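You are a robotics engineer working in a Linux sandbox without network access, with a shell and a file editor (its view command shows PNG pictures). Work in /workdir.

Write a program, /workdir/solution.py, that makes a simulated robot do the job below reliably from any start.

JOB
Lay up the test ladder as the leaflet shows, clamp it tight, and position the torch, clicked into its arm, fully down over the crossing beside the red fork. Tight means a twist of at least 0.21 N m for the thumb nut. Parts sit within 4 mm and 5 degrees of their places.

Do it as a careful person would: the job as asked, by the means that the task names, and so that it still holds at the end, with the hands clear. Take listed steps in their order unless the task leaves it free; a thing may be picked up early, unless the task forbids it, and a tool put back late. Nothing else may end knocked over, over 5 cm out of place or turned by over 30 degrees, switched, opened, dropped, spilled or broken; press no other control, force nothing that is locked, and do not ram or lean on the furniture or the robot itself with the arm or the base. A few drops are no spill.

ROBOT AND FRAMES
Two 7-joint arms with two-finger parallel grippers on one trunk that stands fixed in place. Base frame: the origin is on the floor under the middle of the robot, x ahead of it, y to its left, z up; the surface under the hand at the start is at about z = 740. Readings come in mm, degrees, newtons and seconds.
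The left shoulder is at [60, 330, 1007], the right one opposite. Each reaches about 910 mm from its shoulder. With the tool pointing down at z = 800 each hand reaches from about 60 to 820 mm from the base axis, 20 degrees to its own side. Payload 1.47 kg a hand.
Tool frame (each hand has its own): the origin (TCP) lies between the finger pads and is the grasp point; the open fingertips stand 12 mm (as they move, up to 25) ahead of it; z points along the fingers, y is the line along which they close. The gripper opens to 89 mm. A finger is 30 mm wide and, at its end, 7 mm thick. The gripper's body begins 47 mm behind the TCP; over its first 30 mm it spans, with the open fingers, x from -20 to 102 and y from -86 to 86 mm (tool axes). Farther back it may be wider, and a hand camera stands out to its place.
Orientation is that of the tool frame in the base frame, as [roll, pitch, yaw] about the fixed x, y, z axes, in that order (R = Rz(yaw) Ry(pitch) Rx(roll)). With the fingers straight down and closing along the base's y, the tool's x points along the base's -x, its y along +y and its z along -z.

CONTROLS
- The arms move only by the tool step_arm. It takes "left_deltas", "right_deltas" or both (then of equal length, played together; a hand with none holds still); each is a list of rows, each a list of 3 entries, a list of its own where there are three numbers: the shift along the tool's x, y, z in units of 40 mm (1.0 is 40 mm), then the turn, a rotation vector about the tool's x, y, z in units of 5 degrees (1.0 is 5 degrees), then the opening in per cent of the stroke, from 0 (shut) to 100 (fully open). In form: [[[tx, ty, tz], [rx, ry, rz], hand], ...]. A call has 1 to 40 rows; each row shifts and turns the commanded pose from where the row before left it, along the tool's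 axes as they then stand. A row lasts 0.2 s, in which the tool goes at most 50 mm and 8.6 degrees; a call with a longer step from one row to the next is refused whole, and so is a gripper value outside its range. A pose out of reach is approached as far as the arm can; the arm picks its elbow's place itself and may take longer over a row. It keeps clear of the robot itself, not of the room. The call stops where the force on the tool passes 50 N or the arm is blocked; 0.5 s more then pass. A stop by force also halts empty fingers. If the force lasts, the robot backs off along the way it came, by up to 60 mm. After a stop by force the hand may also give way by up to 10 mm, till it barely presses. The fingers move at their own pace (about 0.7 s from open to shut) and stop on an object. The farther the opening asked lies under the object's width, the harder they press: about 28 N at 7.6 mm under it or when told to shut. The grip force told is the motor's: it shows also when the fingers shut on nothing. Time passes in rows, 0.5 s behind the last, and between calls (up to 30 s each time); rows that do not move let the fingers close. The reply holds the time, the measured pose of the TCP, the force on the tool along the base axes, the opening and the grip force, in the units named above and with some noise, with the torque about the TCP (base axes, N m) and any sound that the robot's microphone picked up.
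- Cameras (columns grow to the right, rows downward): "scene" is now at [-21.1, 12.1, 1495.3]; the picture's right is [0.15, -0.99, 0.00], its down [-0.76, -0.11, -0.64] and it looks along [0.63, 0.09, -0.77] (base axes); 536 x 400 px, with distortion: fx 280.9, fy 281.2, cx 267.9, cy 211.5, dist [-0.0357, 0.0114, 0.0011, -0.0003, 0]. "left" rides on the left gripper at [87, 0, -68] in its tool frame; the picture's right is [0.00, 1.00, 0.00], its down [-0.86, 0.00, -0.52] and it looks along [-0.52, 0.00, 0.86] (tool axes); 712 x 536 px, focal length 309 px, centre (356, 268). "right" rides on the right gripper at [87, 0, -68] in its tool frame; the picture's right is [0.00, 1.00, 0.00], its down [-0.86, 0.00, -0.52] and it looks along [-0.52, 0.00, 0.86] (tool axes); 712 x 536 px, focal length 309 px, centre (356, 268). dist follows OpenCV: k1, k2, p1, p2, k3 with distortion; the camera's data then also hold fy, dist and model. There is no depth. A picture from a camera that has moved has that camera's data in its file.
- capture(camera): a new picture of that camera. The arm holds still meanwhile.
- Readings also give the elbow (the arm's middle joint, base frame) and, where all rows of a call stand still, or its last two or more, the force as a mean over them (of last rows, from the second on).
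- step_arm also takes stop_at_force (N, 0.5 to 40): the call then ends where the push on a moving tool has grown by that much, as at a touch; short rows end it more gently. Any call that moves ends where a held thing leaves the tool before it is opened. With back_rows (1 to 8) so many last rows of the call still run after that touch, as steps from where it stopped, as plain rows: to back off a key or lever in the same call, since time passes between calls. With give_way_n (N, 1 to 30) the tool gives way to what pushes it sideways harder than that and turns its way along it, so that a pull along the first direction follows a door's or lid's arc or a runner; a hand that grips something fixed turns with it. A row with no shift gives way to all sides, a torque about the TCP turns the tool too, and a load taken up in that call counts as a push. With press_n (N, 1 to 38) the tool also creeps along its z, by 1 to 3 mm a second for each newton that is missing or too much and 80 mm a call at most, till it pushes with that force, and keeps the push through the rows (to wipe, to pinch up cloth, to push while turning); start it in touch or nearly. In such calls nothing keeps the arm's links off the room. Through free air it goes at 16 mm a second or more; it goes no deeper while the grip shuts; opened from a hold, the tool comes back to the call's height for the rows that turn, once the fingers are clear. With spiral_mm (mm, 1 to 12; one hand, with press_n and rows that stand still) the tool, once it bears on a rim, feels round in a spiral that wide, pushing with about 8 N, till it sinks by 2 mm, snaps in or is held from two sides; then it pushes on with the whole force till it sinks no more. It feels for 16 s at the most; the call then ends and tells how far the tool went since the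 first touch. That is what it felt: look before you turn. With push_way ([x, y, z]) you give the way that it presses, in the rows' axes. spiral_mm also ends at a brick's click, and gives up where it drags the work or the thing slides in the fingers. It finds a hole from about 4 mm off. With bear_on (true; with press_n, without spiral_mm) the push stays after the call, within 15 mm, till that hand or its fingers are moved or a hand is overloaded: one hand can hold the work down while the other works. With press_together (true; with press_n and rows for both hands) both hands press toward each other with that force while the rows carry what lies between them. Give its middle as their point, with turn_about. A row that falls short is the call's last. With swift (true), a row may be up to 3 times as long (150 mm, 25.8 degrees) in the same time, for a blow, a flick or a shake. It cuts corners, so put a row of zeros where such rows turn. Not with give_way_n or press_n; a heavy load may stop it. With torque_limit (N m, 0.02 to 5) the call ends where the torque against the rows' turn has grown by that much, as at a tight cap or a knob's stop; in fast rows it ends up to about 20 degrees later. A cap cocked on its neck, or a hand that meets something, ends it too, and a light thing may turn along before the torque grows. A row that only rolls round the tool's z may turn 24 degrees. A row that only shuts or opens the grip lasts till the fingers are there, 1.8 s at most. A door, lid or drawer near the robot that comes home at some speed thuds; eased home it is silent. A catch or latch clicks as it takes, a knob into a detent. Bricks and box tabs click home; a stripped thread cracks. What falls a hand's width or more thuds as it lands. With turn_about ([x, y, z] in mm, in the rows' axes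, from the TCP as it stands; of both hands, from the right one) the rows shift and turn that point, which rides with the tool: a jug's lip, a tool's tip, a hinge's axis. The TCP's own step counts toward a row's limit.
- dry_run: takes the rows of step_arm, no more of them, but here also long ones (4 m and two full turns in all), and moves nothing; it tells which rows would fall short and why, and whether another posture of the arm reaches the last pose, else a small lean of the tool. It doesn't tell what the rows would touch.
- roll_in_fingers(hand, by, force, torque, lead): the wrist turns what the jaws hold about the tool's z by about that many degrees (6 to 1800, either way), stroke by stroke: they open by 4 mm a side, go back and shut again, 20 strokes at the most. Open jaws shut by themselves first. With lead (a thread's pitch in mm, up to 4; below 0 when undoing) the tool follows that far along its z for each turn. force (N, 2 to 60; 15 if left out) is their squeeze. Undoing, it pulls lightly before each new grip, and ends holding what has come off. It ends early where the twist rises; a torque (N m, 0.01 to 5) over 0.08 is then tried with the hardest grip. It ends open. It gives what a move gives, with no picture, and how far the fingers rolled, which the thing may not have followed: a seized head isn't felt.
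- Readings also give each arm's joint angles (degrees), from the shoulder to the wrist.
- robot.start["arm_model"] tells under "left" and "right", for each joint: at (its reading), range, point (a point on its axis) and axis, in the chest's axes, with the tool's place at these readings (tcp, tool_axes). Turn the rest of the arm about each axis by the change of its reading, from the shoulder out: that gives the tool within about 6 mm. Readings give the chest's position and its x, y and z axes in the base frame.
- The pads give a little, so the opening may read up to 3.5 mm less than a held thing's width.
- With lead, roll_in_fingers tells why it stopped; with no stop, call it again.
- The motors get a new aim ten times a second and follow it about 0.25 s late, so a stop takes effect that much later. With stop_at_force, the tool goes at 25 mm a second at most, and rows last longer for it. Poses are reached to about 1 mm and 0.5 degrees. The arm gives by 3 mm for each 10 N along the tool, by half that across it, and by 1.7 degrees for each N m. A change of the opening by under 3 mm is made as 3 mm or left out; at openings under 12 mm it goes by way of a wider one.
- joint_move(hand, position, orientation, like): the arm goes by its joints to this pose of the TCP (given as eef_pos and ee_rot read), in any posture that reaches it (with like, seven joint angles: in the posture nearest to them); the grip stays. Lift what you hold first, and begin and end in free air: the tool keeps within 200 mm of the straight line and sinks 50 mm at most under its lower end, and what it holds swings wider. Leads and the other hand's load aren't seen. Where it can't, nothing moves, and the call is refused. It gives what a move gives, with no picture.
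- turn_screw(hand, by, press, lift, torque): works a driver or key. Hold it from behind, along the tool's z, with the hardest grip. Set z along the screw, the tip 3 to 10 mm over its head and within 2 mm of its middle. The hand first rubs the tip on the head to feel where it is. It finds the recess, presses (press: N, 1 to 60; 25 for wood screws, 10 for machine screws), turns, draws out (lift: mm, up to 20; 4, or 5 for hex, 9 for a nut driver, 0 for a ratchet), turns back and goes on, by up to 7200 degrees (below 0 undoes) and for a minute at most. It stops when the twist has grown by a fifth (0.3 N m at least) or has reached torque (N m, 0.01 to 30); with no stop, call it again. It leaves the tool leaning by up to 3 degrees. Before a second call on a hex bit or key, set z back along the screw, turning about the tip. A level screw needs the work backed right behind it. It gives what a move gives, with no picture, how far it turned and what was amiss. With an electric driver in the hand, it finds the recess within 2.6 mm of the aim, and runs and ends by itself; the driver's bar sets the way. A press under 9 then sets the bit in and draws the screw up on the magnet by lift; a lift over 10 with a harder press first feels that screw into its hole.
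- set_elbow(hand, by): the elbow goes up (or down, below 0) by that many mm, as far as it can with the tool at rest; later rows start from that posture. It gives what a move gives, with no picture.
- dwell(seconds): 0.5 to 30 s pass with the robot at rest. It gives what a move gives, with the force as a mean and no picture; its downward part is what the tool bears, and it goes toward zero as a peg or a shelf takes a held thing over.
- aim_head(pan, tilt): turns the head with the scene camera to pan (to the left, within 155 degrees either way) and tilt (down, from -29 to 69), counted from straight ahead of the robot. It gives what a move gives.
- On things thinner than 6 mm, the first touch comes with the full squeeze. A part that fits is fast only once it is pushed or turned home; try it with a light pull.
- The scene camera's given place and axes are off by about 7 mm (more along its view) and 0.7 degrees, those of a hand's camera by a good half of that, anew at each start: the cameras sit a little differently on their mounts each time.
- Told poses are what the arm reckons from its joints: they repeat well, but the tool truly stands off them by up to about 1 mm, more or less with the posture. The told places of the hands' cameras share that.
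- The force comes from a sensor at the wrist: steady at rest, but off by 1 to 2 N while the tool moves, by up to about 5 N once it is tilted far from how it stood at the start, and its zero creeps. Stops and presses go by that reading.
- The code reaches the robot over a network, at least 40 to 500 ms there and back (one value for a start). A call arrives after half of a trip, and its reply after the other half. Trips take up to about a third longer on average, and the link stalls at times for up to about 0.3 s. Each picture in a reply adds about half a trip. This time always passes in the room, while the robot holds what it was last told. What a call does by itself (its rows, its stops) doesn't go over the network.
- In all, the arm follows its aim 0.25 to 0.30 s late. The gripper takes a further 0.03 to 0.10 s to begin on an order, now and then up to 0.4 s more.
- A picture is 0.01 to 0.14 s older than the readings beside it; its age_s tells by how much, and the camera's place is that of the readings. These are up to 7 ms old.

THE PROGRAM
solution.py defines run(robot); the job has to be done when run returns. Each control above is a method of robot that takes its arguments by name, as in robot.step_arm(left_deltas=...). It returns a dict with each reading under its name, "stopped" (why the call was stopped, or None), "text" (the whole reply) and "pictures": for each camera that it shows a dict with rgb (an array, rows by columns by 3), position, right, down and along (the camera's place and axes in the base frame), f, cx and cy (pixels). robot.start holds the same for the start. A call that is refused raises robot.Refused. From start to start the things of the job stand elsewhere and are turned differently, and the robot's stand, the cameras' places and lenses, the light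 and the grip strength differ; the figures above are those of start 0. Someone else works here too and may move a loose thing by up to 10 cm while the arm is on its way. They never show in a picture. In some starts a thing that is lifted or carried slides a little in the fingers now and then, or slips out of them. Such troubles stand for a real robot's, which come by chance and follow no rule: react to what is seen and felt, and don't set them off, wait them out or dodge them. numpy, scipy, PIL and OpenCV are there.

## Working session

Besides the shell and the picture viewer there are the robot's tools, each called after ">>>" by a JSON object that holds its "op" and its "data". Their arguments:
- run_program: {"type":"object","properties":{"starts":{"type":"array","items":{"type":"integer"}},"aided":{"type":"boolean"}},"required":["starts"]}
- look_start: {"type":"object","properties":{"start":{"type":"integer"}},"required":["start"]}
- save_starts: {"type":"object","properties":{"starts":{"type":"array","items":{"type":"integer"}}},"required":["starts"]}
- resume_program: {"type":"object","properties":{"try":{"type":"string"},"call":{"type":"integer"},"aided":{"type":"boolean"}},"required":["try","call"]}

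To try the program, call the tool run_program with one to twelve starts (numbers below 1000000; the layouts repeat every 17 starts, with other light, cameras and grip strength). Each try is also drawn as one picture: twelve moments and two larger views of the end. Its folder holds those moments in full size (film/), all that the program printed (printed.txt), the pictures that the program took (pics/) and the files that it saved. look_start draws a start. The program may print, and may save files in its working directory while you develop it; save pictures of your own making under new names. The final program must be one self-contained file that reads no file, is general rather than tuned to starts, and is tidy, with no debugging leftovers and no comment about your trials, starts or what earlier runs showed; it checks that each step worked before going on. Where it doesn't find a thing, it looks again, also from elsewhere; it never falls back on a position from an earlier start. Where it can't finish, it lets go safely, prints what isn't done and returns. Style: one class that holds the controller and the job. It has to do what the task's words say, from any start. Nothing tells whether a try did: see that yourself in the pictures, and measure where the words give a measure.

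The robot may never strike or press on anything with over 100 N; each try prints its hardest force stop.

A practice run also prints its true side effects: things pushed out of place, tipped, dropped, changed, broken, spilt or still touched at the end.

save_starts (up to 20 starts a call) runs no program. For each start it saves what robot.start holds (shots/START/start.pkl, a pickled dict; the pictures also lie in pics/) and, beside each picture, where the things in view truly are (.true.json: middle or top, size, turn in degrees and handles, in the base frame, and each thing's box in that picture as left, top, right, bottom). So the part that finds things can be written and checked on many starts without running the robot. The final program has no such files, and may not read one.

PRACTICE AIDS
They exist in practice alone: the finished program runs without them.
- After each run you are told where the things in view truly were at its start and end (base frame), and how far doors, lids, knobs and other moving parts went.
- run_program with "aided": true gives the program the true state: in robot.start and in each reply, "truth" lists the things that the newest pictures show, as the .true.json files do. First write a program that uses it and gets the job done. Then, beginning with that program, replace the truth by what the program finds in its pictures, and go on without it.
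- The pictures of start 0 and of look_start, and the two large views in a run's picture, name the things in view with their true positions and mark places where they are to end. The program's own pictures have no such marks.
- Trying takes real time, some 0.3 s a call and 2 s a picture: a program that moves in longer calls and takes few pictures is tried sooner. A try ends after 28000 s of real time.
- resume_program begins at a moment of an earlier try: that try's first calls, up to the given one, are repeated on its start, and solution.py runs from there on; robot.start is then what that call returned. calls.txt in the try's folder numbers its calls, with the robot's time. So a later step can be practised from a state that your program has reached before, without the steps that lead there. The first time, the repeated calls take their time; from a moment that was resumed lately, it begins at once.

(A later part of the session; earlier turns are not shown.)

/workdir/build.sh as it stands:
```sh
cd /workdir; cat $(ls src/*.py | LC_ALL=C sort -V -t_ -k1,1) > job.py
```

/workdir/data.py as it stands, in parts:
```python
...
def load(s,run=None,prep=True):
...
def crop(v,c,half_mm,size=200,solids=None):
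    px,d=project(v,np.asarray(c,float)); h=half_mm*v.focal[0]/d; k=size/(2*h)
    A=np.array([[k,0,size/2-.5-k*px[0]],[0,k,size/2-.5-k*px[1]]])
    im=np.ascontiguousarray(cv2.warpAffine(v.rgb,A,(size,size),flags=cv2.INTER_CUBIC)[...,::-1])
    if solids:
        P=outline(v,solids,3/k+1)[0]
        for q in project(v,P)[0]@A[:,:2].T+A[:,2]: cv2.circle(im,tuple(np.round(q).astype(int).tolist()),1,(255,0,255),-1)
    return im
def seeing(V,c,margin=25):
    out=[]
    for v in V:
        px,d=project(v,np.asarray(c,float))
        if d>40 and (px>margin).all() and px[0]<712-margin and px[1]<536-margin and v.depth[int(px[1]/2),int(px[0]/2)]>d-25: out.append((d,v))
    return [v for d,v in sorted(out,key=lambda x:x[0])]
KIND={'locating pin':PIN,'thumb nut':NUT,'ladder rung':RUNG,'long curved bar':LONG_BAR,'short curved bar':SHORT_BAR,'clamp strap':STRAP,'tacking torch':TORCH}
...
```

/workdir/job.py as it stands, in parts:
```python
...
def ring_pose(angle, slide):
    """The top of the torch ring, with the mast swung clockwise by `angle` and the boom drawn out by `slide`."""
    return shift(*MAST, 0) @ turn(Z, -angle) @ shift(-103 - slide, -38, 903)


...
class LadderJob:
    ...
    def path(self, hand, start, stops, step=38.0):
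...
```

```bash
cd /workdir; cat src/b1_view.py src/b2_colour.py
```

```text
# ---------------------------------------------------------------- pictures

def make_view(picture):
    told = np.eye(4)
    told[:3] = np.column_stack([picture[key] for key in ("right", "down", "along", "position")])
    rgb = np.asarray(picture["rgb"])
    lens = np.array([[picture["f"], 0, picture["cx"]], [0, picture.get("fy", picture["f"]), picture["cy"]], [0, 0, 1]])
    if picture.get("dist") is not None:
        rgb = cv2.undistort(rgb, lens, np.asarray(picture["dist"], float))
    return Record(rgb=rgb, told=told, pose=told, focal=np.diag(lens)[:2], centre=lens[:2, 2] - 0.5, maps={})


def project(view, points):
    """Pixels and depths of points."""
    local = (points - view.pose[:3, 3]) @ view.pose[:3, :3]
    return local[..., :2] / np.maximum(local[..., 2:], 1.0) * view.focal + view.centre, local[..., 2]


def rays_through(view, pixels):
    """Rays of depth one."""
    flat = (pixels - view.centre) / view.focal
    return np.concatenate([flat, np.ones_like(flat[..., :1])], -1) @ view.pose[:3, :3].T


def at_height(view, pixels, height):
    rays = rays_through(view, pixels)
    return view.pose[:3, 3] + rays * ((height - view.pose[2, 3]) / np.minimum(rays[..., 2], -1e-3))[..., None]


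def sample(image, pixels, outside=0, blend=True):
    """The image's values at a two-dimensional array of pixels."""
    return cv2.remap(image, np.clip(pixels, -9e3, 9e3).astype(np.float32), None,
                     cv2.INTER_LINEAR if blend else cv2.INTER_NEAREST, borderValue=[outside] * 4)


def render(view, solids):
    """Depth and tint of the solids in this view, at half its size."""
    height, width = view.rgb.shape[0] // 2, view.rgb.shape[1] // 2
    rays = rays_through(view, np.dstack(np.meshgrid(np.arange(width), np.arange(height))) * 2 + 0.5)
    depth, tint = np.full((height, width), 5e3, np.float32), np.full((height, width), OTHER, np.uint8)
    for solid in solids:
        pixels, depths = project(view, solid.corners)
        left, top = np.clip(pixels.min(0) / 2 - 1, 0, (width, height)).astype(int)
        right, bottom = np.clip(pixels.max(0) / 2 + 2, 0, (width, height)).astype(int)
        if depths.min() < 1 < depths.max():
            left, top, right, bottom = 0, 0, width, height
        window = np.s_[top:bottom, left:right]
        if depths.max() > 1 and depth[window].size:
            hits = hit_depths(view.pose[:3, 3], rays[window].reshape(-1, 3), solid).reshape(depth[window].shape)
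            tint[window][hits < depth[window]] = solid.tint
            depth[window] = np.minimum(depth[window], hits)
    return depth, tint


def hide_behind(view, solids):
    """Note in a view what these solids hide."""
    depth, tint = render(view, solids)
    view.tint = np.where(depth < view.depth + 5, tint, view.tint)
    view.depth = np.minimum(view.depth, cv2.erode(depth, np.ones((3, 3))))


def shades(rgb):
    """Brightness, redness and blueness on a logarithmic scale; the last two are measured against green."""
    red, green, blue = cv2.split(np.log(rgb.astype(np.float32) + 6))
    return green, red - green, blue - green


def outline(view, solids, spacing):
    """Points on the silhouette of convex solids, and the silhouette's outward normals there."""
    points, normals, hulls = [np.zeros((0, 3))], [np.zeros((0, 2))], []
    for solid in solids:
        pixels, depths = project(view, solid.corners)
        if depths.min() < 15:
            continue
        first = cv2.convexHull(pixels.astype(np.float32), returnPoints=False).ravel()
        second = np.roll(first, -1)
        sides = pixels[second] - pixels[first]
        lengths = np.maximum(np.linalg.norm(sides, axis=1), 1e-6)
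        outward = sides[:, ::-1] * (1, -1) / lengths[:, None]
        ends = np.cumsum(lengths)
        marks = np.arange(spacing / 2, ends[-1], spacing)
        side = np.searchsorted(ends, marks)
        back = ((ends[side] - marks) / lengths[side])[:, None]
        points.append(solid.corners[second[side]] * (1 - back) + solid.corners[first[side]] * back)
        normals.append(outward[side])
        hulls.append((outward, dot(outward, pixels[first])))
    points, normals = np.concatenate(points), np.concatenate(normals)
    beyond = project(view, points)[0] + normals
    free = np.ones(len(points), bool)
    for outward, offsets in hulls:
        free &= (beyond @ outward.T - offsets).max(1) > 0.3
    return points[free], normals[free]


def find_edges(view, solids, colour, reach, spacing, slack=2.0):
    """Where the picture shows the unhidden silhouette of the solids, within `reach` pixels of its place."""
    like, mute = likeness(view, colour)
    points, normals = outline(view, solids, spacing)
    pixels, depths = project(view, points)
    if len(points):
        probes = pixels[:, None] + normals[:, None] * np.array([-1.0, 3.0])[:, None]
        open_to_view = sample(view.depth, probes / 2 - 0.25, blend=False).min(1) > depths - 4
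        open_to_view &= sample(mute, probes / 2 - 0.25, 1, blend=False)[:, 1] == 0
        points, normals, pixels = points[open_to_view], normals[open_to_view], pixels[open_to_view]
    if not len(points):
        nothing = np.zeros(0)
        return Record(points=points, normals=normals, pixels=pixels, offsets=nothing, strength=nothing, borne=nothing)
    steps = np.arange(-reach - 4, reach + 5)
    profiles = sample(like, pixels[:, None] + normals[:, None] * steps[:, None]).astype(np.float32) / 255
    kernel = np.array([[0.5, 1, 1, 0, -1, -1, -0.5]], np.float32) / 2.5
    drops = cv2.filter2D(profiles, -1, kernel)[:, 3:-3]
    best = 1 + np.argmax(drops[:, 1:-1] * (1 - 0.35 * (steps[4:-4] / reach) ** 2), 1)
    before, peak, after = (drops[np.arange(len(best)), best + k] for k in (-1, 0, 1))
    offsets = best - reach - 1 + np.clip((after - before) / np.maximum(4 * peak - 2 * before - 2 * after, 1e-3), -1, 1)
    strength = ramp(peak, 0.15, 0.6)
    return Record(points=points, normals=normals, pixels=pixels + normals * offsets[:, None], offsets=offsets,
                  strength=strength, borne=strength * np.exp(-(offsets / slack) ** 2))


def match_jig(view):
    """The jig's rough pose in the base frame by the colours of plate, rail and bench, and how well they match."""
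    cell = 6.0
    xs, ys = np.arange(-100, 1200, cell), np.arange(-1100, 1100, cell)
    pixels = project(view, np.dstack([*np.meshgrid(xs, ys, indexing="ij"), np.full((len(xs), len(ys)), PLATE)]))[0]
    light, red, blue = shades(cv2.blur(view.rgb, (3, 3)))
    layers = np.dstack([0.3 * light, -(red + blue), 0.6 * (blue - red)])
    seen = sample(np.ones_like(light), pixels)[..., None]
    plan = sample(layers - np.median(layers, (0, 1)), pixels) * seen
    grid = np.dstack(np.meshgrid(*[np.arange(-45, 46) * cell] * 2, indexing="ij"))
    best = (-1.0, None)
    for yaw in range(-45, 46, 3):
        x, y = np.moveaxis(grid @ turn(Z, yaw)[:2, :2], 2, 0)
        pattern = np.zeros((*x.shape, 3), np.float32)
        pattern[:] = 0.0, 0.45, 0.05
        pattern[(x > -139) & (x < 91) & (abs(y) < 210)] = 0.12, 0.05, 0.0
        pattern[(x > 118) & (x < 160) & (y > -178) & (y < 202)] = -0.05, 0.15, 0.55
        known = (x > -185) & (x < 200) & (abs(y) < 235)
        pattern = (pattern - pattern[known].mean(0)) * known[..., None]
        scores = cv2.matchTemplate(plan, pattern, cv2.TM_CCORR) / np.sum(pattern ** 2)
        row, column = np.unravel_index(scores.argmax(), scores.shape)
        if scores.max() > best[0]:
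            best = float(scores.max()), shift(xs[row + 45], ys[column + 45], 0) @ turn(Z, yaw)
    return best


def colour_balance(view):
    """By how much this picture's shades differ from those of bench and plate in neutral light; None if unseen."""
    layers = np.dstack(shades(view.rgb[::2, ::2]))
    offsets = np.concatenate([layers[view.tint == tint] - usual for tint, usual in USUAL_SHADES.items()])
    return np.median(offsets, 0) if len(offsets) > 4000 else None


def colour_maps(view):
    """For each colour: how like it each pixel is, and the fixtures that cannot be told from it."""
    light, red, blue = (layer - float(offset) for layer, offset in zip(shades(view.rgb), view.balance))
    on_plate = cv2.resize(view.bare[1], light.shape[::-1], interpolation=cv2.INTER_NEAREST) == GREY
    warmth, square = red + 0.35 * blue, np.ones((3, 3))
    grey = ramp(red, -0.25, -0.15) * ramp(red, 0.14, 0.04) * ramp(blue, -0.65, -0.45) * ramp(blue, 0.15, 0.05)
    relief = cv2.morphologyEx(cv2.GaussianBlur(light, (0, 0), 0.6), cv2.MORPH_GRADIENT, square)
    relief = cv2.erode(cv2.dilate(relief, square), square, iterations=2)
    ribbed = ramp(relief, 0.05, 0.13) * ramp(cv2.dilate(light, square, iterations=2), 4.8, 5.0)
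    shade = cv2.morphologyEx(light, cv2.MORPH_CLOSE, np.ones((29, 29))) - light
    return {"plate": (ramp(red + blue, -0.42, -0.14), (GREY, BLUE, RED, DARK, STEEL, OTHER)),
            "rail": (ramp(blue, -0.1, 0.3), (GREY, BLUE, RED, DARK, STEEL, OTHER)),
            "hole": (ramp(shade, 0.12, 0.55), (GREEN, BLUE, RED, DARK, STEEL, OTHER)),
            "brass": (ramp(0.2 * ramp(light, 5.2, 5.5) - blue, 0.3, 0.6) * ramp(warmth, 0.05, -0.06), (OTHER,)),
            "rust": (ramp(red, -0.1, 0.18) * ramp(warmth, -0.12, 0) * ramp(red, 0.6, 0.45), (OTHER,)),
            "dark": (grey * np.where(on_plate, ramp(light, 5.0, 4.65), 1), (DARK, STEEL, OTHER)),
            "silver": (grey * np.where(on_plate, ribbed, 1), (DARK, STEEL, OTHER)),
            "blue": (ramp(blue, -0.03, 0.25), (BLUE, OTHER)),
            "red": (ramp(warmth, -0.05, 0.15), (RED,))}


def likeness(view, colour):
    """How like this colour each pixel is, and a half-size map of where known things make that meaningless."""
    if not view.maps:
        view.maps = {name: ((255 * like).astype(np.uint8), np.isin(np.arange(256), tints).astype(np.uint8))
                     for name, (like, tints) in colour_maps(view).items()}
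    like, mute = view.maps[colour]
    return like, cv2.LUT(view.tint, mute)


def colour_at(view, colour, points):
    """How like the colour the view shows a two-dimensional array of points, and which of them it tells about."""
    like, mute = likeness(view, colour)
    pixels, depths = project(view, points)
    seen = (sample(view.depth, pixels / 2 - 0.25, blend=False) > depths - 8) & (depths > 30)
    return sample(like, pixels) / 255, seen & (sample(mute, pixels / 2 - 0.25, 1, blend=False) == 0)


def support(edge_sets):
    """The share of the expected outline that the pictures bear out."""
    return sum(edges.borne.sum() for edges in edge_sets) / (5 + sum(len(edges.borne) for edges in edge_sets))


def slide(views, kind, pose, span=70):
    """Shift a long part along itself to where it covers most of its colour; also tells how well it is covered."""
    half = int(kind.half)
    line = apply(pose, spine(kind, np.arange(-half - span, half + span + 1)))[None]
    likes, seen = np.array([colour_at(view, kind.colour, line) for view in views])[:, :, 0].transpose(1, 0, 2)
    gains, counts = (np.convolve(values.sum(0), np.ones(2 * half + 1), "valid") for values in ((likes - 0.5) * seen, seen))
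    best = int(np.median(np.flatnonzero(gains >= gains.max() - 1)))
    return pose @ along(kind, best - span), 0.5 + gains[best] / (counts[best] + 5)


def fit(views, kind, pose, reaches, spread=(15, 15, 15, 30, 30, 30)):
    """Move a part till its outline lies on the edges in the views, searching each of `reaches` (mm) in turn.

    `spread` tells how far it may shift along, and turn about, its own axes. Returns its pose and support.
    """
    moved, found = np.zeros(6), []
    for reach in reaches:
        solids, rows, offsets, weights, found = placed(pose, kind.shown), [], [], [], []
        for view in views:
            scale = view.focal[0] / max(project(view, pose[:3, 3])[1], 60.0)
            edges = find_edges(view, solids, kind.colour, int(np.clip(reach * scale, 3, 24)), kind.grain * scale,
                               max(2.0, 1.3 * scale))
            local = (edges.points - view.pose[:3, 3]) @ view.pose[:3, :3]
            rates = np.column_stack([edges.normals, -dot(edges.normals, local[:, :2] / local[:, 2:])]) * view.focal[0] / local[:, 2:]
            rates = rates @ view.pose[:3, :3].T @ pose[:3, :3]
            rows.append(np.hstack([rates, np.radians(np.cross(apply(np.linalg.inv(pose), edges.points), rates))]))
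            offsets.append(edges.offsets)
            weights.append(np.column_stack([edges.strength, np.full(len(rates), max(0.8, reach * scale / 3))]))
            found.append(edges)
        rows, offsets, (strength, slack) = np.concatenate(rows), np.concatenate(offsets), np.concatenate(weights).T
        step, stiffness = np.zeros(6), 4 / np.square(spread)
        for _ in range(3):
            trust = strength / (1 + ((rows @ step - offsets) / slack) ** 2) / slack ** 2
            step = np.linalg.solve(rows.T * trust @ rows + np.diag(stiffness), rows.T * trust @ offsets - stiffness * moved)
        pose, moved = pose @ shift(*step[:3]) @ turn(step[3:]), moved + step
    return pose, support(found)


def wrong_side_up(views, pose):
    """How much the faces that a nut shows speak against this pose: its top is plain, its underside has a collar."""
    angles, radii = np.meshgrid(np.radians(np.arange(0, 360, 20)), np.arange(6.0, 12.1))
    votes = []
    for view in views:
        facing = dot(unit(view.pose[:3, 3] - pose[:3, 3]), pose[:3, 2])
        face = apply(pose, np.dstack([radii * np.cos(angles), radii * np.sin(angles), 0 * radii + (8.5 if facing > 0 else -5)]))
        like, seen = colour_at(view, "brass", face)
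        if abs(facing) > 0.6 and np.mean(seen & (like > 0.5)) > 0.6:
            light = shades(sample(view.rgb, project(view, face)[0]))[0]
            steps = np.abs(light[2:] - light[:-2]).max(0)[(seen & (like > 0.5)).mean(0) > 0.7]
            rough = ramp(np.median(steps), 0.06, 0.14) if len(steps) else 0.5
            votes.append(rough if facing > 0 else 1 - rough)
    return np.mean(votes) if votes else 0.3


def best_views(views, point, count=3):
    """Those views that see the point from near by and from different sides."""
    seeing, chosen = [], []
    for view in views:
        pixel, depth = project(view, point)
        if depth > 40 and sample(view.depth, pixel[None, None] / 2 + NEIGHBOURS, blend=False).mean() > depth - 25:
            seeing.append((depth, view))
    while seeing and len(chosen) < count:
        rays = [point - view.pose[:3, 3] for view in chosen]
        costs = [depth + 4 * max([0] + [35 - angle_between(ray, point - view.pose[:3, 3]) for ray in rays]) for depth, view in seeing]
        chosen.append(seeing.pop(int(np.argmin(costs)))[1])
    return chosen


def ground_plan(lift):
    """Points of a level grid over the bench, this high over bench, plate and rail."""
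    xs, ys = np.meshgrid(np.arange(BENCH_X[0] - 15, 340, CELL), np.arange(-660, 660, CELL), indexing="ij")
    return np.dstack([xs, ys, ground_height(xs, ys) + lift])


def colour_plan(views, colour, ground):
    """How like the colour the views show each point of the ground plan; steep, near views count most."""
    total, weight = np.zeros((2, *ground.shape[:2]), np.float32)
    for view in views:
        like, seen = colour_at(view, colour, ground)
        distances = np.linalg.norm(ground - view.pose[:3, 3], axis=-1)
        share = seen * ((view.pose[2, 3] - ground[..., 2]) / distances) ** 6 * (250 / distances) ** 2
        total += share * like
        weight += share
    return total / (weight + 0.02)


def footprint_peaks(plan, kind, count):
    """Cells and headings at which the part, lying flat, covers most of its colour and stands out from what is beside it."""
    flat = apply(LYING, np.concatenate([skin([solid], 2) for solid in kind.shown]))[:, :2]
    half = int(np.abs(flat).max() / CELL) + 5
    best, headings = np.zeros_like(plan), np.zeros_like(plan)
    for heading in kind.headings:
        cells = np.round(flat @ turn(Z, heading)[:2, :2].T / CELL).astype(int) + half
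        inside = np.zeros((2 * half + 1,) * 2, np.float32)
        inside[cells[:, 0], cells[:, 1]] = 1
        beside = cv2.dilate(inside, np.ones((5, 5))) - cv2.dilate(inside, np.ones((3, 3)))
        scores = cv2.filter2D(plan, -1, inside / inside.sum() - 0.7 * beside / beside.sum(), borderType=cv2.BORDER_CONSTANT)
        headings[scores > best], best = heading, np.maximum(best, scores)
    peaks = np.argwhere((best == cv2.dilate(best, np.ones((5, 5)))) & (best > 0.12))
    return [(tuple(cell), headings[tuple(cell)]) for cell in sorted(peaks, key=lambda cell: -best[tuple(cell)])[:count]]


def blob_peaks(plan, count):
    smooth = cv2.GaussianBlur(plan, (0, 0), 1.5) - 0.8 * cv2.GaussianBlur(plan, (0, 0), 6)
    peaks = np.argwhere((smooth == cv2.dilate(smooth, np.ones((7, 7)))) & (smooth > 0.07))
    return [tuple(cell) for cell in sorted(peaks, key=lambda cell: -smooth[tuple(cell)])[:count]]


def overlap(first, second):
    """The share of the first part that lies where the second is."""
    gaps = cKDTree(apply(second.pose, second.kind.points)).query(apply(first.pose, first.kind.points[::3]), distance_upper_bound=5)[0]
    return np.mean(gaps < 5)
```

```bash
cd /workdir; cat src/e_survey.py src/f_find.py src/g_plan.py; cat dev.py; cat t9.py; cat sol_survey.py; cat tr.py
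```

```text
    def survey(self, places, earlier=()):
        """Look at each place from two sides other than those of the earlier views; returns all the views."""
        views = list(earlier)
        for place in sorted(np.array(places, float), key=lambda place: self.hands.index(self.nearest_hands(place)[0])):
            cameras, count = [view.pose[:3, 3] for view in best_views(earlier, place, 2)], len(views)
            for hand in np.repeat(self.nearest_hands(place), 2).tolist():
                view = len(views) < count + 2 and self.look_at(hand, place, 230, insist=0.6, apart_from=cameras)
                if view:
                    views.append(view)
                    cameras.append(view.pose[:3, 3])
        return views

    # ------------------------------------------------------------ finding the parts

    def find_leaflet(self, views):
        guess, self.leaflet = self.leaflet, []
        near = best_views([self.prepare(view) for view in views], np.array([240, 230, 750]), 2)
        near += best_views(views, np.array([240, -70, 750]), 2)
        pose, score = max((fit(near, LEAFLET, shift(x, y, BENCH), (25, 25, 12, 6, 3), (80, 80, 0.5, 0.1, 0.1, 15))
                           for x, y in product((225, 255, 285), (50, 90, 130))), key=lambda found: found[1])
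        self.leaflet = placed(pose, LEAFLET.solids) if score > 0.25 else guess
        for view in views:
            self.prepare(view)

    def cover(self, views, *left_out):
        """Note in the views what the known parts hide, but for those left out."""
        for view in views:
            view.depth, view.tint = view.bare
            hide_behind(view, self.loose_solids(*left_out))
        return views

    def measure(self, views, guesses, *left_out):
        """The part that fits the views best, starting from guesses of its kind and pose."""
        kind, pose = guesses[0]
        sights = apply(pose, spine(kind, kind.half * np.array([0.6, -0.6] if kind.half > 50 else [0])))
        chosen = zip_longest(*(best_views(views, point, 5 - len(sights)) for point in sights))
        views = list({id(view): view for view in chain(*chosen) if view}.values())
        if not views:
            return Record(kind=kind, pose=pose, seat=None, score=0.0)
        ground, others = bundle(self.fixtures), bundle(self.fixtures + self.stand + self.loose_solids(*left_out))

        def tried(kind, pose, reaches, count=None, **wishes):
            pose, score = fit(views[:count], kind, pose, reaches, **wishes)
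            sunk = -clearance(apply(pose, kind.body), ground, 2)
            afloat = clearance(apply(pose, kind.points), others, 15)
            score -= 0.25 * wrong_side_up(views[:count], pose) if kind is NUT else 0
            return Record(kind=kind, pose=pose, seat=None, score=score - 0.05 * max(0, sunk - 1.5) - 0.02 * max(0, afloat - 1.5))

        def refined(kind, pose):
            if kind.half < 50 or kind is TORCH:
                return tried(kind, pose, (4, 2.5, 1.5, 1.5))
            pose, filled = slide(views, kind, fit(views, kind, pose, (5, 3))[0])
            part = tried(kind, pose, (4, 3, 2, 1.5))
            part.score *= ramp(filled, 0.3, 0.8)
            return part

        rough = sorted((tried(kind, pose, (10, 7, 4), 4) for kind, pose in guesses), key=lambda part: -part.score)
        best = max((refined(part.kind, part.pose) for part in rough[:4]), key=lambda part: part.score)
        for pose, spread in tidy_poses(best.kind, best.pose):
            part = tried(best.kind, pose, (4, 2.5, 1.5, 1.5), spread=spread)
            part.score += 0.1
            best = max(best, part, key=lambda part: part.score)
        best.score *= 1.0 if len(views) > 1 else 0.8
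        return best

    def missing(self, kind):
        return sum(count for other, count in STOCK if other is kind) - sum(part.kind is kind for part in self.parts)

    def candidates(self, views, colour, lift):
        """Fits of the missing parts wherever the views show this colour this high over the ground."""
        kinds = [kind for kind, _ in STOCK if kind.colour == colour and self.missing(kind)]
        if not kinds:
            return []
        ground, wanted = ground_plan(lift), sum(map(self.missing, kinds))
        plan = colour_plan(views, colour, ground)
        if colour == "brass":
            guesses = [[(kind, shift(*ground[cell] - 8 * Z) @ pose) for kind in (PIN, NUT) for pose in kind.likely]
                       for cell in blob_peaks(plan, 2 * wanted + 2)]
        else:
            guesses = [[(kinds[0], shift(*ground[cell]) @ turn(Z, heading + flip) @ LYING) for flip in (0, 180)[:1 + (colour == "red")]]
                       for cell, heading in footprint_peaks(plan, kinds[0], 2 * wanted + 2)]
        if colour == "red":
            guesses.append([(TORCH, IN_HOLDER)])
        return [self.measure(views, group) for group in guesses]

    def detect(self, views):
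        """Add to the known parts those missing ones that these views show, the surest first."""
        self.cover(views)
        self.found = []
        for lift, needed in ((8, 0.65), (17, 0.6), (30, 0.6), (8, 0.5)):
            for colour in ("red", "blue", "rust", "dark", "silver", "brass"):
                for part in sorted(self.candidates(views, colour, lift), key=lambda part: -part.score):
                    self.found.append(part)
                    if part.score > needed and self.missing(part.kind) and all(overlap(part, other) < 0.4 for other in self.parts):
                        self.parts.append(part)
                        for view in views:
                            hide_behind(view, placed(part.pose, part.kind.solids))

    # ------------------------------------------------------------ planning

    def stances(self, hand, kind, pose, drops=(0,)):
        """For each grip, the tool's poses on a part at this pose, and what they cost before clearances are counted."""
        points = apply(pose, kind.points)
        seated = kind is NUT or over_ladder(points) or clearance(points, bundle(self.fixtures + self.stand)) < -4
        lift = kind.lift if seated else 8.0
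        poses = np.concatenate([raised(drop, squared(kind, pose)) @ kind.symmetries for drop in drops])
        tools = poses[None] @ kind.grips[:, None]
        tilts = angle_between(tools[..., :3, 2], -Z)
        lowest = (tools[..., 2, :3] @ self.hand_corners(kind.gaps[-1]).T).min(-1) + tools[..., 2, 3]
        usable = (tilts < 68) & (lowest > BENCH - 0.6)
        arm = self.posture(hand, np.array([tools[usable], raised(lift, tools[usable]), tools[usable] @ shift(0, 0, -HOVER)]))
        strain = arm.strain.max(0)
        costs = np.full(tilts.shape, np.inf)
        costs[usable] = np.where(strain < 0.96, 30 * strain + 0.02 * abs(arm.roll[0] - self.wrist_angle(hand)), np.inf)
        costs += 0.2 * tilts + 0.6 * np.maximum(0, tilts - 45) + 1.5 * np.repeat(drops, len(kind.symmetries))
        for failed_hand, failed in self.failures:
            alike = np.einsum("...ij,ij", tools[..., :3, :3], failed[:3, :3]) > 2.9
            costs += 25 * (failed_hand == hand) * (alike & (np.linalg.norm(tools[..., :3, 3] - failed[:3, 3], axis=-1) < 15))
        return Record(hand=hand, kind=kind, tools=tools, costs=costs, lift=lift)

    def roomiest(self, stances, grip, world, placing):
        """The cheapest tool pose for this grip once clearances are counted, with the opening to use there; or None."""
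        hand, kind, costs, best = stances.hand, stances.kind, stances.costs[grip], None
        gaps = (kind.width + 10, kind.width + 4.2) if placing else kind.gaps
        for k in np.argsort(costs)[:28]:
            if costs[k] >= (best.cost - 1 if best else np.inf):
                break
            tool = stances.tools[grip, k]
            lifted = np.array([raised(height, tool) for height in np.linspace(1.5, stances.lift, 3)])
            backed = raised(1.5, tool @ np.array([shift(0, 0, -back) for back in (0, 12, 28, HOVER)]))
            if not self.clear(hand, lifted, self.hand_points(kind.width), world, 0.7):
                continue
            for gap, extra, needed in zip(gaps, (0, 5), (1.0, -1.6 if placing else 1.0)):
                if self.clear(hand, backed, self.hand_points(gap), world, needed):
                    ease = clearance(apply(raised(5, tool), self.hand_points(gap)), world, 5)
                    cost = costs[k] + extra + 3 * (5 - ease)
                    if not best or cost < best.cost:
                        best = Record(cost=cost, tool=tool, gap=gap, lift=stances.lift)
                    if ease > 3.5:
                        break
        return best

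    def plan(self, part, goal, final, hands=None):
        """The best hand and grip to bring a part to the goal in one go, or None."""
        kind, world, options, best = part.kind, self.world(part), [], None
        grip_costs = kind.grip_costs.copy()
        if final and kind is NUT:
            grip_costs[angle_between(kind.grips[:, :3, 2], -Z) > 1] = np.inf
        for hand in hands or self.hands:
            picks, puts = self.stances(hand, kind, part.pose), self.stances(hand, kind, goal, kind.drops if final else (0,))
            extra = grip_costs + 8 * (hand in self.parked)
            bounds = extra + picks.costs.min(1) + puts.costs.min(1)
            options += [(bound, extra[k], k, picks, puts) for k, bound in enumerate(bounds) if bound < np.inf]
        for bound, extra, k, picks, puts in sorted(options, key=lambda option: option[0]):
            if best and bound > best.cost - 8:
                break
            pick = self.roomiest(picks, k, world, False)
            put = pick and self.roomiest(puts, k, world, True)
            if put and (not best or extra + pick.cost + put.cost < best.cost):
                best = Record(cost=extra + pick.cost + put.cost, part=part, goal=goal, final=final, hand=picks.hand,
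                              held=np.linalg.inv(kind.grips[k]), pick=pick, put=put)
        return best

    def can_take(self, part):
        world = self.world(part)
        return any(self.roomiest(picks, k, world, False) for picks in (self.stances(hand, part.kind, part.pose) for hand in self.hands)
                   for k in np.argsort(picks.costs.min(1)))

    def waiting_places(self, part):
        """Free places on the bench for a part, with their costs: open to above, in easy reach, away from the edge."""
        kind, world = part.kind, bundle(self.fixtures[1:] + self.stand + self.leaflet + self.loose_solids(part))
        grid = np.array(list(product(np.arange(-172, 300, 16), np.arange(-620, 621, 20), [BENCH])))
        tall = world.high[:, 2] > 830
        outside = np.maximum(np.maximum(world.low[tall] - grid[:, None], grid[:, None] - world.high[tall]), 0)[..., :2]
        costs = 0.4 * np.maximum(0, 130 - np.linalg.norm(outside, axis=2).min(1)) + 0.3 * np.maximum(0, -140 - grid[:, 0])
        costs += 0.02 * np.linalg.norm(grid - part.pose[:3, 3], axis=1)
        for hand in self.hands:
            reach = np.linalg.norm((grid - self.shoulder(hand))[:, :2], axis=1)
            costs += 0.1 * np.maximum(0, reach - 620) + 0.3 * np.maximum(0, 340 - reach)
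        places = [(-40, IN_HOLDER)] * (kind is TORCH)
        for rest in kind.rests:
            shape, found, steady = apply(rest, kind.points[::5]), [], kind is NUT and rest[2, 2] > 0.9
            extra = 0.05 * angle_between(rest[:3, 2], part.pose[:3, 2]) + 60 * (kind.rests[0][2, 2] - rest[2, 2] > 0.5)
            for k in np.argsort(costs):
                points = shape + grid[k]
                if points[:, 0].min() > BENCH_X[0] + (20 if steady else 40) and np.abs(points[:, 1]).max() < 640 \
                        and all(np.linalg.norm(grid[k] - place) > 90 for place in found) \
                        and not over_ladder(points) and clearance(points, world, 18) > 17:
                    found.append(grid[k])
                    places.append((costs[k] + extra, shift(*grid[k]) @ rest))
                    if len(found) == (6 if rest[2, 2] > 0.9 else 2):
                        break
        return sorted((place for place in places if misplacement(kind, part.pose, place[1]) > 15), key=lambda place: place[0])

    def plan_aside(self, part, goals=()):
        """A way to set a part down so that it can go on to one of the goals, if any are given; or None.

        A nut that is merely turned nearer to upright counts as well.
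        """
        if not self.can_take(part):
            return None
        origin, plans = part.pose, []
        for cost, place in self.waiting_places(part):
            if len(plans) == 2 or (plans and cost > plans[0].cost - 30):
                break
            plan = self.plan(part, place, False)
            if plan:
                part.pose = place
                onward = next(filter(None, (self.plan(part, goal, True) for goal in goals)), None)
                part.pose, righted = origin, part.kind is NUT and place[2, 2] > origin[2, 2] + 0.25
                plan.cost += cost + (onward.cost if onward else 40)
                plans += [plan] * bool(onward or righted or not goals)
        return min(plans, key=lambda plan: plan.cost, default=None)

    def free_seats(self, kind):
        """The empty seats for this kind, those farthest to the robot's side first."""
        middle = np.mean([self.shoulder(hand)[1] for hand in self.hands])
        seats = [seat for other, seats in LAYERS if other is kind for seat in seats if not any(part.seat is seat for part in self.parts)]
        return sorted(seats, key=lambda seat: -abs(seat[1, 3] - middle))

    def plan_seating(self, parts, seats):
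        """A way to bring one of these parts straight to one of the seats, or None."""
        for seat in seats:
            plans = []
            for part in sorted(parts, key=lambda part: np.linalg.norm(part.pose[:3, 3] - seat[:3, 3])):
                others = self.loose_solids(part, *(other for other in self.parts if other.seat is not None))
                if not others or clearance(apply(seat, part.kind.points), bundle(others)) > 2:
                    plans += filter(None, [self.plan(part, seat, True)])
                if plans and plans[-1].cost < 45:
                    break
            if plans:
                return min(plans, key=lambda plan: plan.cost)
        return None

    def next_plan(self, kind):
        """The next move toward seating a part of this kind, or None. What lies in the ladder's way goes first."""
        done = [other.name for other, _ in LAYERS]
        done = done[:done.index(kind.name) + 1]
        astray = [part for part in self.parts if (part.seat is None or part.kind.name not in done)
                  and over_ladder(apply(part.pose, part.kind.points))]
        for part in sorted(astray, key=lambda part: -part.pose[2, 3]):
            plan = (part.kind is kind and self.plan_seating([part], self.free_seats(kind))) or self.plan_aside(part)
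            if plan:
                return plan
        loose = [part for part in self.parts if part.kind is kind and part.seat is None]
        seats = self.free_seats(kind)
        plan = self.plan_seating([part for part in loose if self.can_take(part)], seats)
        return plan or next(filter(None, (self.plan_aside(part, seats[:2]) for part in loose)), None)
"""Development wrapper: logs, keeps pictures and truth."""
import sys, time, pickle, traceback
sys.path.insert(0, '/workdir')
import numpy as np, cv2
import job
from job import *

def pack(view):
    d = {k: v for k, v in vars(view).items() if k not in ('rgb', 'maps', 'depth', 'tint', 'bare')}
    d['png'] = cv2.imencode('.png', view.rgb)[1]
    return d

def unpack(d):
    v = Record(**{k: x for k, x in d.items() if k != 'png'})
    v.rgb = cv2.imdecode(d['png'], 1); v.maps = {}
    return v

class Spy:
    def __init__(self, robot):
        self._r = robot; self.start = robot.start; self.Refused = robot.Refused
        self.n = 0; self.truth = robot.start.get('truth'); self.t = robot.start.get('time', 0); self.npic = 0
        self.f = open('log.txt', 'w', buffering=1); self.g = open('trace.txt', 'w', buffering=1)
        np.set_printoptions(suppress=True, linewidth=200)
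    def log(self, *a):
        print(f'[{self.n} t={self.t:.0f} cpu={time.process_time():.0f}]', *a, file=self.f)
    def __getattr__(self, name):
        fn = getattr(self._r, name)
        def call(**k):
            r = fn(**k); self.n += 1
            self.t = r.get('time', self.t)
            if name == 'capture': self.truth = r.get('truth'); self.npic += 1
            if name != 'capture':
                brief = {a: (len(b) if a.endswith('deltas') else b) for a, b in k.items()}
                h = k.get('hand') or ('left' if 'left_deltas' in k else 'right')
                if name == 'dry_run': print(self.n, name, brief, r['text'][:300].replace('\n', ' | '), file=self.g)
                else: print(self.n, f't={self.t:.1f}', name, brief, *[r.get(h + a) for a in ('_eef_pos', '_ee_rot', '_ft_force', '_finger_gap', '_joint angles', '_elbow')], [(a, b) for a, b in r.items() if b and not a.startswith(('left_', 'right_', 'chest', 'head', 'text', 'time', 'truth', 'pictures'))], file=self.g)
            if r.get('stopped') or r.get('heard'):
                self.log('  ', name, 'stopped:', r.get('stopped'), 'heard:', r.get('heard'))
            return r
        return call
from data import *
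import job
KN={k.name:k for k,_ in STOCK}
def setup(s):
    d=pickle.load(open(f'ds/{s}.pkl','rb')); p=pickle.load(open(f'ds/p{s}.pkl','rb'))
    J=LadderJob(Record(start=d['start'])); J.jig,J.mounts,J.hands=d['jig'],d['mounts'],d['hands']
    J.leaflet=p['leaflet']; J.parts=[Record(kind=KN[n],pose=P,score=sc,seat=None) for n,P,sc in p['parts']]
    return J
def show(p):
    f=lambda q:f"t{angle_between(q.tool[:3,2],-Z):.0f} g{q.gap:.0f} c{q.cost:.0f}"
    return f"{p.part.kind.name}{p.part.pose[:3,3].round().astype(int).tolist()}{'' if p.final else ' ASIDE'}->{p.goal[:3,3].round().astype(int).tolist()} {p.hand[0]} C{p.cost:.0f} [{f(p.pick)}] [{f(p.put)} d{(p.put.tool@p.held)[2,3]-p.goal[2,3]:.0f}]"
if __name__=='__main__':
  for s in map(int,sys.argv[1:]):
    J=setup(s); t0=time.time(); out=[]; n=0
    try:
      for i,(kind,goals) in enumerate(LAYERS):
        while True:
            free=[g for g in goals if not any(p.seat is g for p in J.parts)]
            if not free: break
            t=time.time()
            if any(p.seat is None and p.pose[0,3]>100 and abs(p.pose[1,3]+298)<90 for p in J.parts): J.stand=stand_solids(0,90)
            plan=J.next_plan(kind)
            if not plan: raise RuntimeError(kind.name)
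            if plan.cost>55 or (not plan.final and not (plan.part.kind is NUT and plan.cost<40)) or time.time()-t>5: out.append(show(plan)+f' {time.time()-t:.0f}s')
            plan.part.pose=plan.goal; plan.part.seat=plan.goal if plan.final else None
            J.parked={other_hand(plan.hand)}; n+=1
            if n>22: raise RuntimeError('loop')
      S=stand_setting(CROSSING); J.stand=stand_solids(*S); torch=[p for p in J.parts if p.kind is TORCH][0]
      if torch.pose[2,2]>.9: torch.pose=IN_HOLDER
      plan=J.plan(torch,raised(-1,ring_pose(*S)),True); out+=[] if plan else ['NO DIRECT TORCH', show(J.plan_aside(torch,[raised(-1,ring_pose(*S))]))]
    except RuntimeError as e:
        out.append('FAIL '+str(e))
        for p in J.parts:
            if p.kind is kind and p.seat is None:
                r=[]
                for h in J.hands:
                    for name,pose,dr,pl in (('pick',p.pose,(0,),False),('put',free[0],kind.drops,True)):
                        st=J.stances(h,kind,pose,dr); w=J.world(p)
                        r.append(f"{h[0]} {name} {np.isfinite(st.costs).any(1).sum()}/{sum(bool(J.roomiest(st,k,w,pl)) for k in range(len(kind.grips)))}")
                out.append(f"  {p.pose[:3,3].round(1)} {p.pose[:3,2].round(2)} {r}")
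    print(s,n,'moves',round(time.time()-t0),'s'); print(*['   '+o for o in out],sep='\n')
import sys; sys.path.insert(0,'/workdir')
from dev import *
def run(robot):
    spy=Spy(robot); J=LadderJob(spy); kept=[]
    look=J.look
    def lk(hand):
        v=look(hand); v.truth=spy.truth; kept.append(v); spy.log('pic',len(kept)-1,hand,np.round(v.pose[:3,3]),np.round(v.pose[:3,2],2),'J',robot_j(hand)); return v
    robot_j=lambda h: np.round(J.readings[h+'_joint angles']).astype(int).tolist()
    J.look=lk
    cal=J.calibrate
    def cc(h,v,r):
        x=cal(h,v,r); spy.log('cal',h,len(v),round(x,2),np.round(J.jig[h][:3,3],1),np.round(turn_vector(J.jig[h]),2),np.round(J.mounts[h][:3,3],1),np.round(turn_vector(J.mounts[h]),2)); return x
    J.calibrate=cc
    try:
        J.find_jig(); J.calibrate_hands(); spy.log('hands',J.hands); J.survey()
    except Exception:
        spy.log(traceback.format_exc()); print('FAILED')
    spy.log('end')
    pickle.dump(dict(views=[pack(v) for v in kept],jig=J.jig,mounts=J.mounts,hands=J.hands,start={k:v for k,v in robot.start.items() if k!='pictures'}),open('views.pkl','wb'))
import sys,re
for l in open(f'runs/{sys.argv[1]}/trace.txt'):
    if 'dry_run' in l: continue
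    n=int(l.split()[0])
    if len(sys.argv)>2 and not int(sys.argv[2])<=n<=int(sys.argv[3]): continue
    head=l[:l.index('}')+1]; rest=l[len(head):]
    b=re.findall(r'\[[^\[\]\(\)]*\]',rest); gap=re.search(r'\] ([\d.\-]+) \[',rest)
    print(head.replace("'",'').replace('_deltas','').replace('step_arm ',''),b[0],b[1],'F',b[2],gap.group(1) if gap else '',re.sub(r'\.\d','',b[3]),b[4] if len(sys.argv)>4 else '')
```

```bash
cd /workdir; cat data.py; cat t7.py; cat all7.sh all9.sh; ls runs | tr '\n' ' '
```

```text
import glob,pickle,json
from dev import *
np.set_printoptions(suppress=True,linewidth=200,precision=2)
OS={0:(594,80),1:(394,-220),2:(544,130),3:(494,581),4:(494,130),5:(444,130),6:(544,180),7:(444,130),8:(494,30),9:(444,531),10:(494,130),11:(594,131),12:(544,31),13:(444,130),14:(544,231),15:(594,80),16:(444,330)}
def origin(s): return np.array([*OS[s%17],0])+[0.1,0,0]
def load(s,run=None,prep=True):
    f=f'runs/{run}/views.pkl' if run else f'ds/{s}.pkl'
    d=pickle.load(open(f,'rb'))
    J=LadderJob(Record(start=d['start'])); J.jig,J.mounts,J.hands=d['jig'],d['mounts'],d['hands']
    V=[unpack(v) for v in d['views']]
    if prep:
        for v in V: J.prepare(v)
    T=[]
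    for v in V:
        L=v.truth['things'] if isinstance(v.truth,dict) else (v.truth or [])
        for t in L:
            t=dict(t); t['c']=np.array(t['centre'])-origin(s)
            if abs(t['c'][1])<700 and not any(u['name']==t['name'] and np.linalg.norm(u['c']-t['c'])<3 for u in T): T.append(t)
    return J,V,T
def plan(V,xs,ys,z,cell=1.0,mode='median'):
    X_,Y_=np.arange(xs[1],xs[0],-cell),np.arange(ys[1],ys[0],-cell)
    P=np.dstack([*np.meshgrid(X_,Y_,indexing='ij'),np.full((len(X_),len(Y_)),z)])
    best=np.full(P.shape[:2],1e9);out=np.zeros((*P.shape[:2],3),np.uint8)
    for v in V:
        px,d=project(v,P); ok=(sample(v.depth,px/2-.25,0,False)>d-45)&(d>50)
        cost=np.where(ok,np.linalg.norm(P[...,:2]-v.pose[:2,3],axis=-1),1e9)
        m=cost<best; best[m]=cost[m]; out[m]=sample(v.rgb,px)[m]
    out=np.ascontiguousarray(out[...,::-1])
    for x in range(int(np.ceil(xs[0]/50))*50,int(xs[1]),50):
        r=int(round((xs[1]-x)/cell)); out[r,::4]=255; cv2.putText(out,str(x),(0,r),0,0.4,(0,255,255))
    for y in range(int(np.ceil(ys[0]/50))*50,int(ys[1]),50):
        c=int(round((ys[1]-y)/cell)); out[::4,min(c,out.shape[1]-1)]=255; cv2.putText(out,str(y),(c,10),0,0.4,(0,255,255))
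    return out
def crop(v,c,half_mm,size=200,solids=None):
    px,d=project(v,np.asarray(c,float)); h=half_mm*v.focal[0]/d; k=size/(2*h)
    A=np.array([[k,0,size/2-.5-k*px[0]],[0,k,size/2-.5-k*px[1]]])
    im=np.ascontiguousarray(cv2.warpAffine(v.rgb,A,(size,size),flags=cv2.INTER_CUBIC)[...,::-1])
    if solids:
        P=outline(v,solids,3/k+1)[0]
        for q in project(v,P)[0]@A[:,:2].T+A[:,2]: cv2.circle(im,tuple(np.round(q).astype(int).tolist()),1,(255,0,255),-1)
    return im
def seeing(V,c,margin=25):
    out=[]
    for v in V:
        px,d=project(v,np.asarray(c,float))
        if d>40 and (px>margin).all() and px[0]<712-margin and px[1]<536-margin and v.depth[int(px[1]/2),int(px[0]/2)]>d-25: out.append((d,v))
    return [v for d,v in sorted(out,key=lambda x:x[0])]
KIND={'locating pin':PIN,'thumb nut':NUT,'ladder rung':RUNG,'long curved bar':LONG_BAR,'short curved bar':SHORT_BAR,'clamp strap':STRAP,'tacking torch':TORCH}
def true_pose(t):
    k=KIND[t['name']]; P=shift(*t['c'])@turn(Z,t['yaw'])
    if k is RUNG: return P@turn(X,90)
    if k in (LONG_BAR,SHORT_BAR,STRAP):
        A=turn(Z,90)@turn(X,90); q=apply(A,k.points); return P@shift(*-(q.min(0)+q.max(0))/2)@A
    return P@turn(X,t['tilt'] if t['tilt']==180 else 0)
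from data import *
def centre(p):
    q=p.kind.points; return apply(p.pose,(q.min(0)+q.max(0))/2)
def report(J,T,verbose=False):
    used=set(); out=[]; worst=0; lows={}
    for t in T:
        if t['name'] not in KIND: continue
        k=KIND[t['name']]; C=[(np.linalg.norm(centre(p)-t['c']),i) for i,p in enumerate(J.parts) if p.kind is k]
        d,i=min(C) if C else (999,-1)
        if d>10: out.append(f"MISS {k.name} {t['c'].round()} t{t['tilt']}"); continue
        p=J.parts[i]; used.add(i); worst=max(worst,d); lows[k.name]=min(lows.get(k.name,1),round(p.score,2))
        if k in (PIN,NUT,TORCH): tilt=angle_between(p.pose[:3,2],Z); e=abs(tilt-t['tilt'])
        elif k is RUNG: tilt=abs(90-angle_between(p.pose[:3,2],Z)); e=abs(tilt-t['tilt']%180)
        else: tilt=angle_between(p.pose[:3,1],Z); tilt=min(tilt,180-tilt); e=abs(tilt-t['tilt']%180)
        if d>2.2 or e>4 or p.score<0.6: out.append(f"{k.name} {t['c'].round()} t{t['tilt']} err {(centre(p)-t['c']).round(1)} tilt {tilt:.0f} sc {p.score:.2f}")
    out+=[f"FALSE {p.kind.name} {centre(p).round()} {p.score:.2f}" for i,p in enumerate(J.parts) if i not in used]
    rej=[p for p in J.found if all(overlap(p,o)<.4 for o in J.parts)]
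    b=max(rej or [Record(kind=PIN,pose=np.eye(4),score=0)],key=lambda p:p.score)
    print('   worst',round(worst,1),'lows',*[f'{k[:2]}:{v}' for k,v in lows.items() if v<.75],'| best rejected',b.kind.name,centre(b).round(),round(b.score,2))
    for o in out: print('     ',o)
if __name__=='__main__':
  for s in map(int,sys.argv[1:]):
    J,V,T=load(s,prep=False); t=time.time(); J.find_leaflet(V); t1=time.time()
    J.detect(V); print(s,'t',round(time.time()-t1),end=''); report(J,T)
    pickle.dump(dict(leaflet=J.leaflet,parts=[(p.kind.name,p.pose,p.score) for p in J.parts]),open(f'ds/p{s}.pkl','wb'))
export OMP_NUM_THREADS=1 OPENBLAS_NUM_THREADS=1; sh build.sh; (python3 t7.py 0 1 2 3 4 5 6 7 8 > /tmp/a.txt 2>&1 &  python3 t7.py 9 10 11 12 13 14 15 16 > /tmp/b.txt 2>&1; wait); cat /tmp/a.txt /tmp/b.txt | cut -c1-190
export OMP_NUM_THREADS=1 OPENBLAS_NUM_THREADS=1; sh build.sh; (timeout 550 python3 t9.py 0 1 2 3 4 5 6 7 8 > /tmp/a.txt 2>&1 & timeout 550 python3 t9.py 9 10 11 12 13 14 15 16 > /tmp/b.txt 2>&1; wait); cat /tmp/a.txt /tmp/b.txt | cut -c1-190
002_start0 003_start0 004_start1 005_start8 006_start8 007_start8 008_start8 009_start10 010_start10 011_start10 012_start10 013_start10 015_start13 016_start10 016_start13 016_start2 016_start4 016_start5 016_start6 017_start0 017_start1 017_start3 018_start1 018_start3 019_start1 019_start8 020_start0 020_start1 020_start2 020_start3 020_start4 020_start5 020_start6 020_start7 020_start8 021_start4 021_start5 022_start10 022_start11 022_start12 022_start13 022_start14 022_start15 022_start16 022_start6 022_start7 022_start9 
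```

```bash
cd /workdir; cat > /tmp/a.py <<'E'
import sys; sys.path.insert(0,'/workdir')
from data import *
rows=[]
for s in (0,5,9,14):
    J,V,T=load(s)
    c=ring_pose(0,0)[:3,3]
    vs=seeing(V,c+[0,0,14],10)[:5]
    ims=[crop(v,c,70,240,J.stand[-1:]) for v in vs]+[np.zeros((240,240,3),np.uint8)]*(5-len(vs))
    rows.append(np.hstack(ims))
    print(s,[ (t['name'],t['c'].round(1).tolist(),t.get('yaw')) for t in T if t['name'] not in KIND])
cv2.imwrite('v/a.png',np.vstack(rows))
E
python3 /tmp/a.py | cut -c1-700; python3 -c "
import json;d=json.load(open('shots/0/pics/000_scene.true.json'));print([t for t in (d['things'] if isinstance(d,dict) else d) if 'stand' in t['name'] or 'torch' in t['name']])" | cut -c1-1500
```

```text
0 []
5 []
9 []
14 [('jig mast', [60.9, -263.0, 848.0], None), ('leaflet', [340.9, 122.0, 873.0], -84.0)]
[]
```

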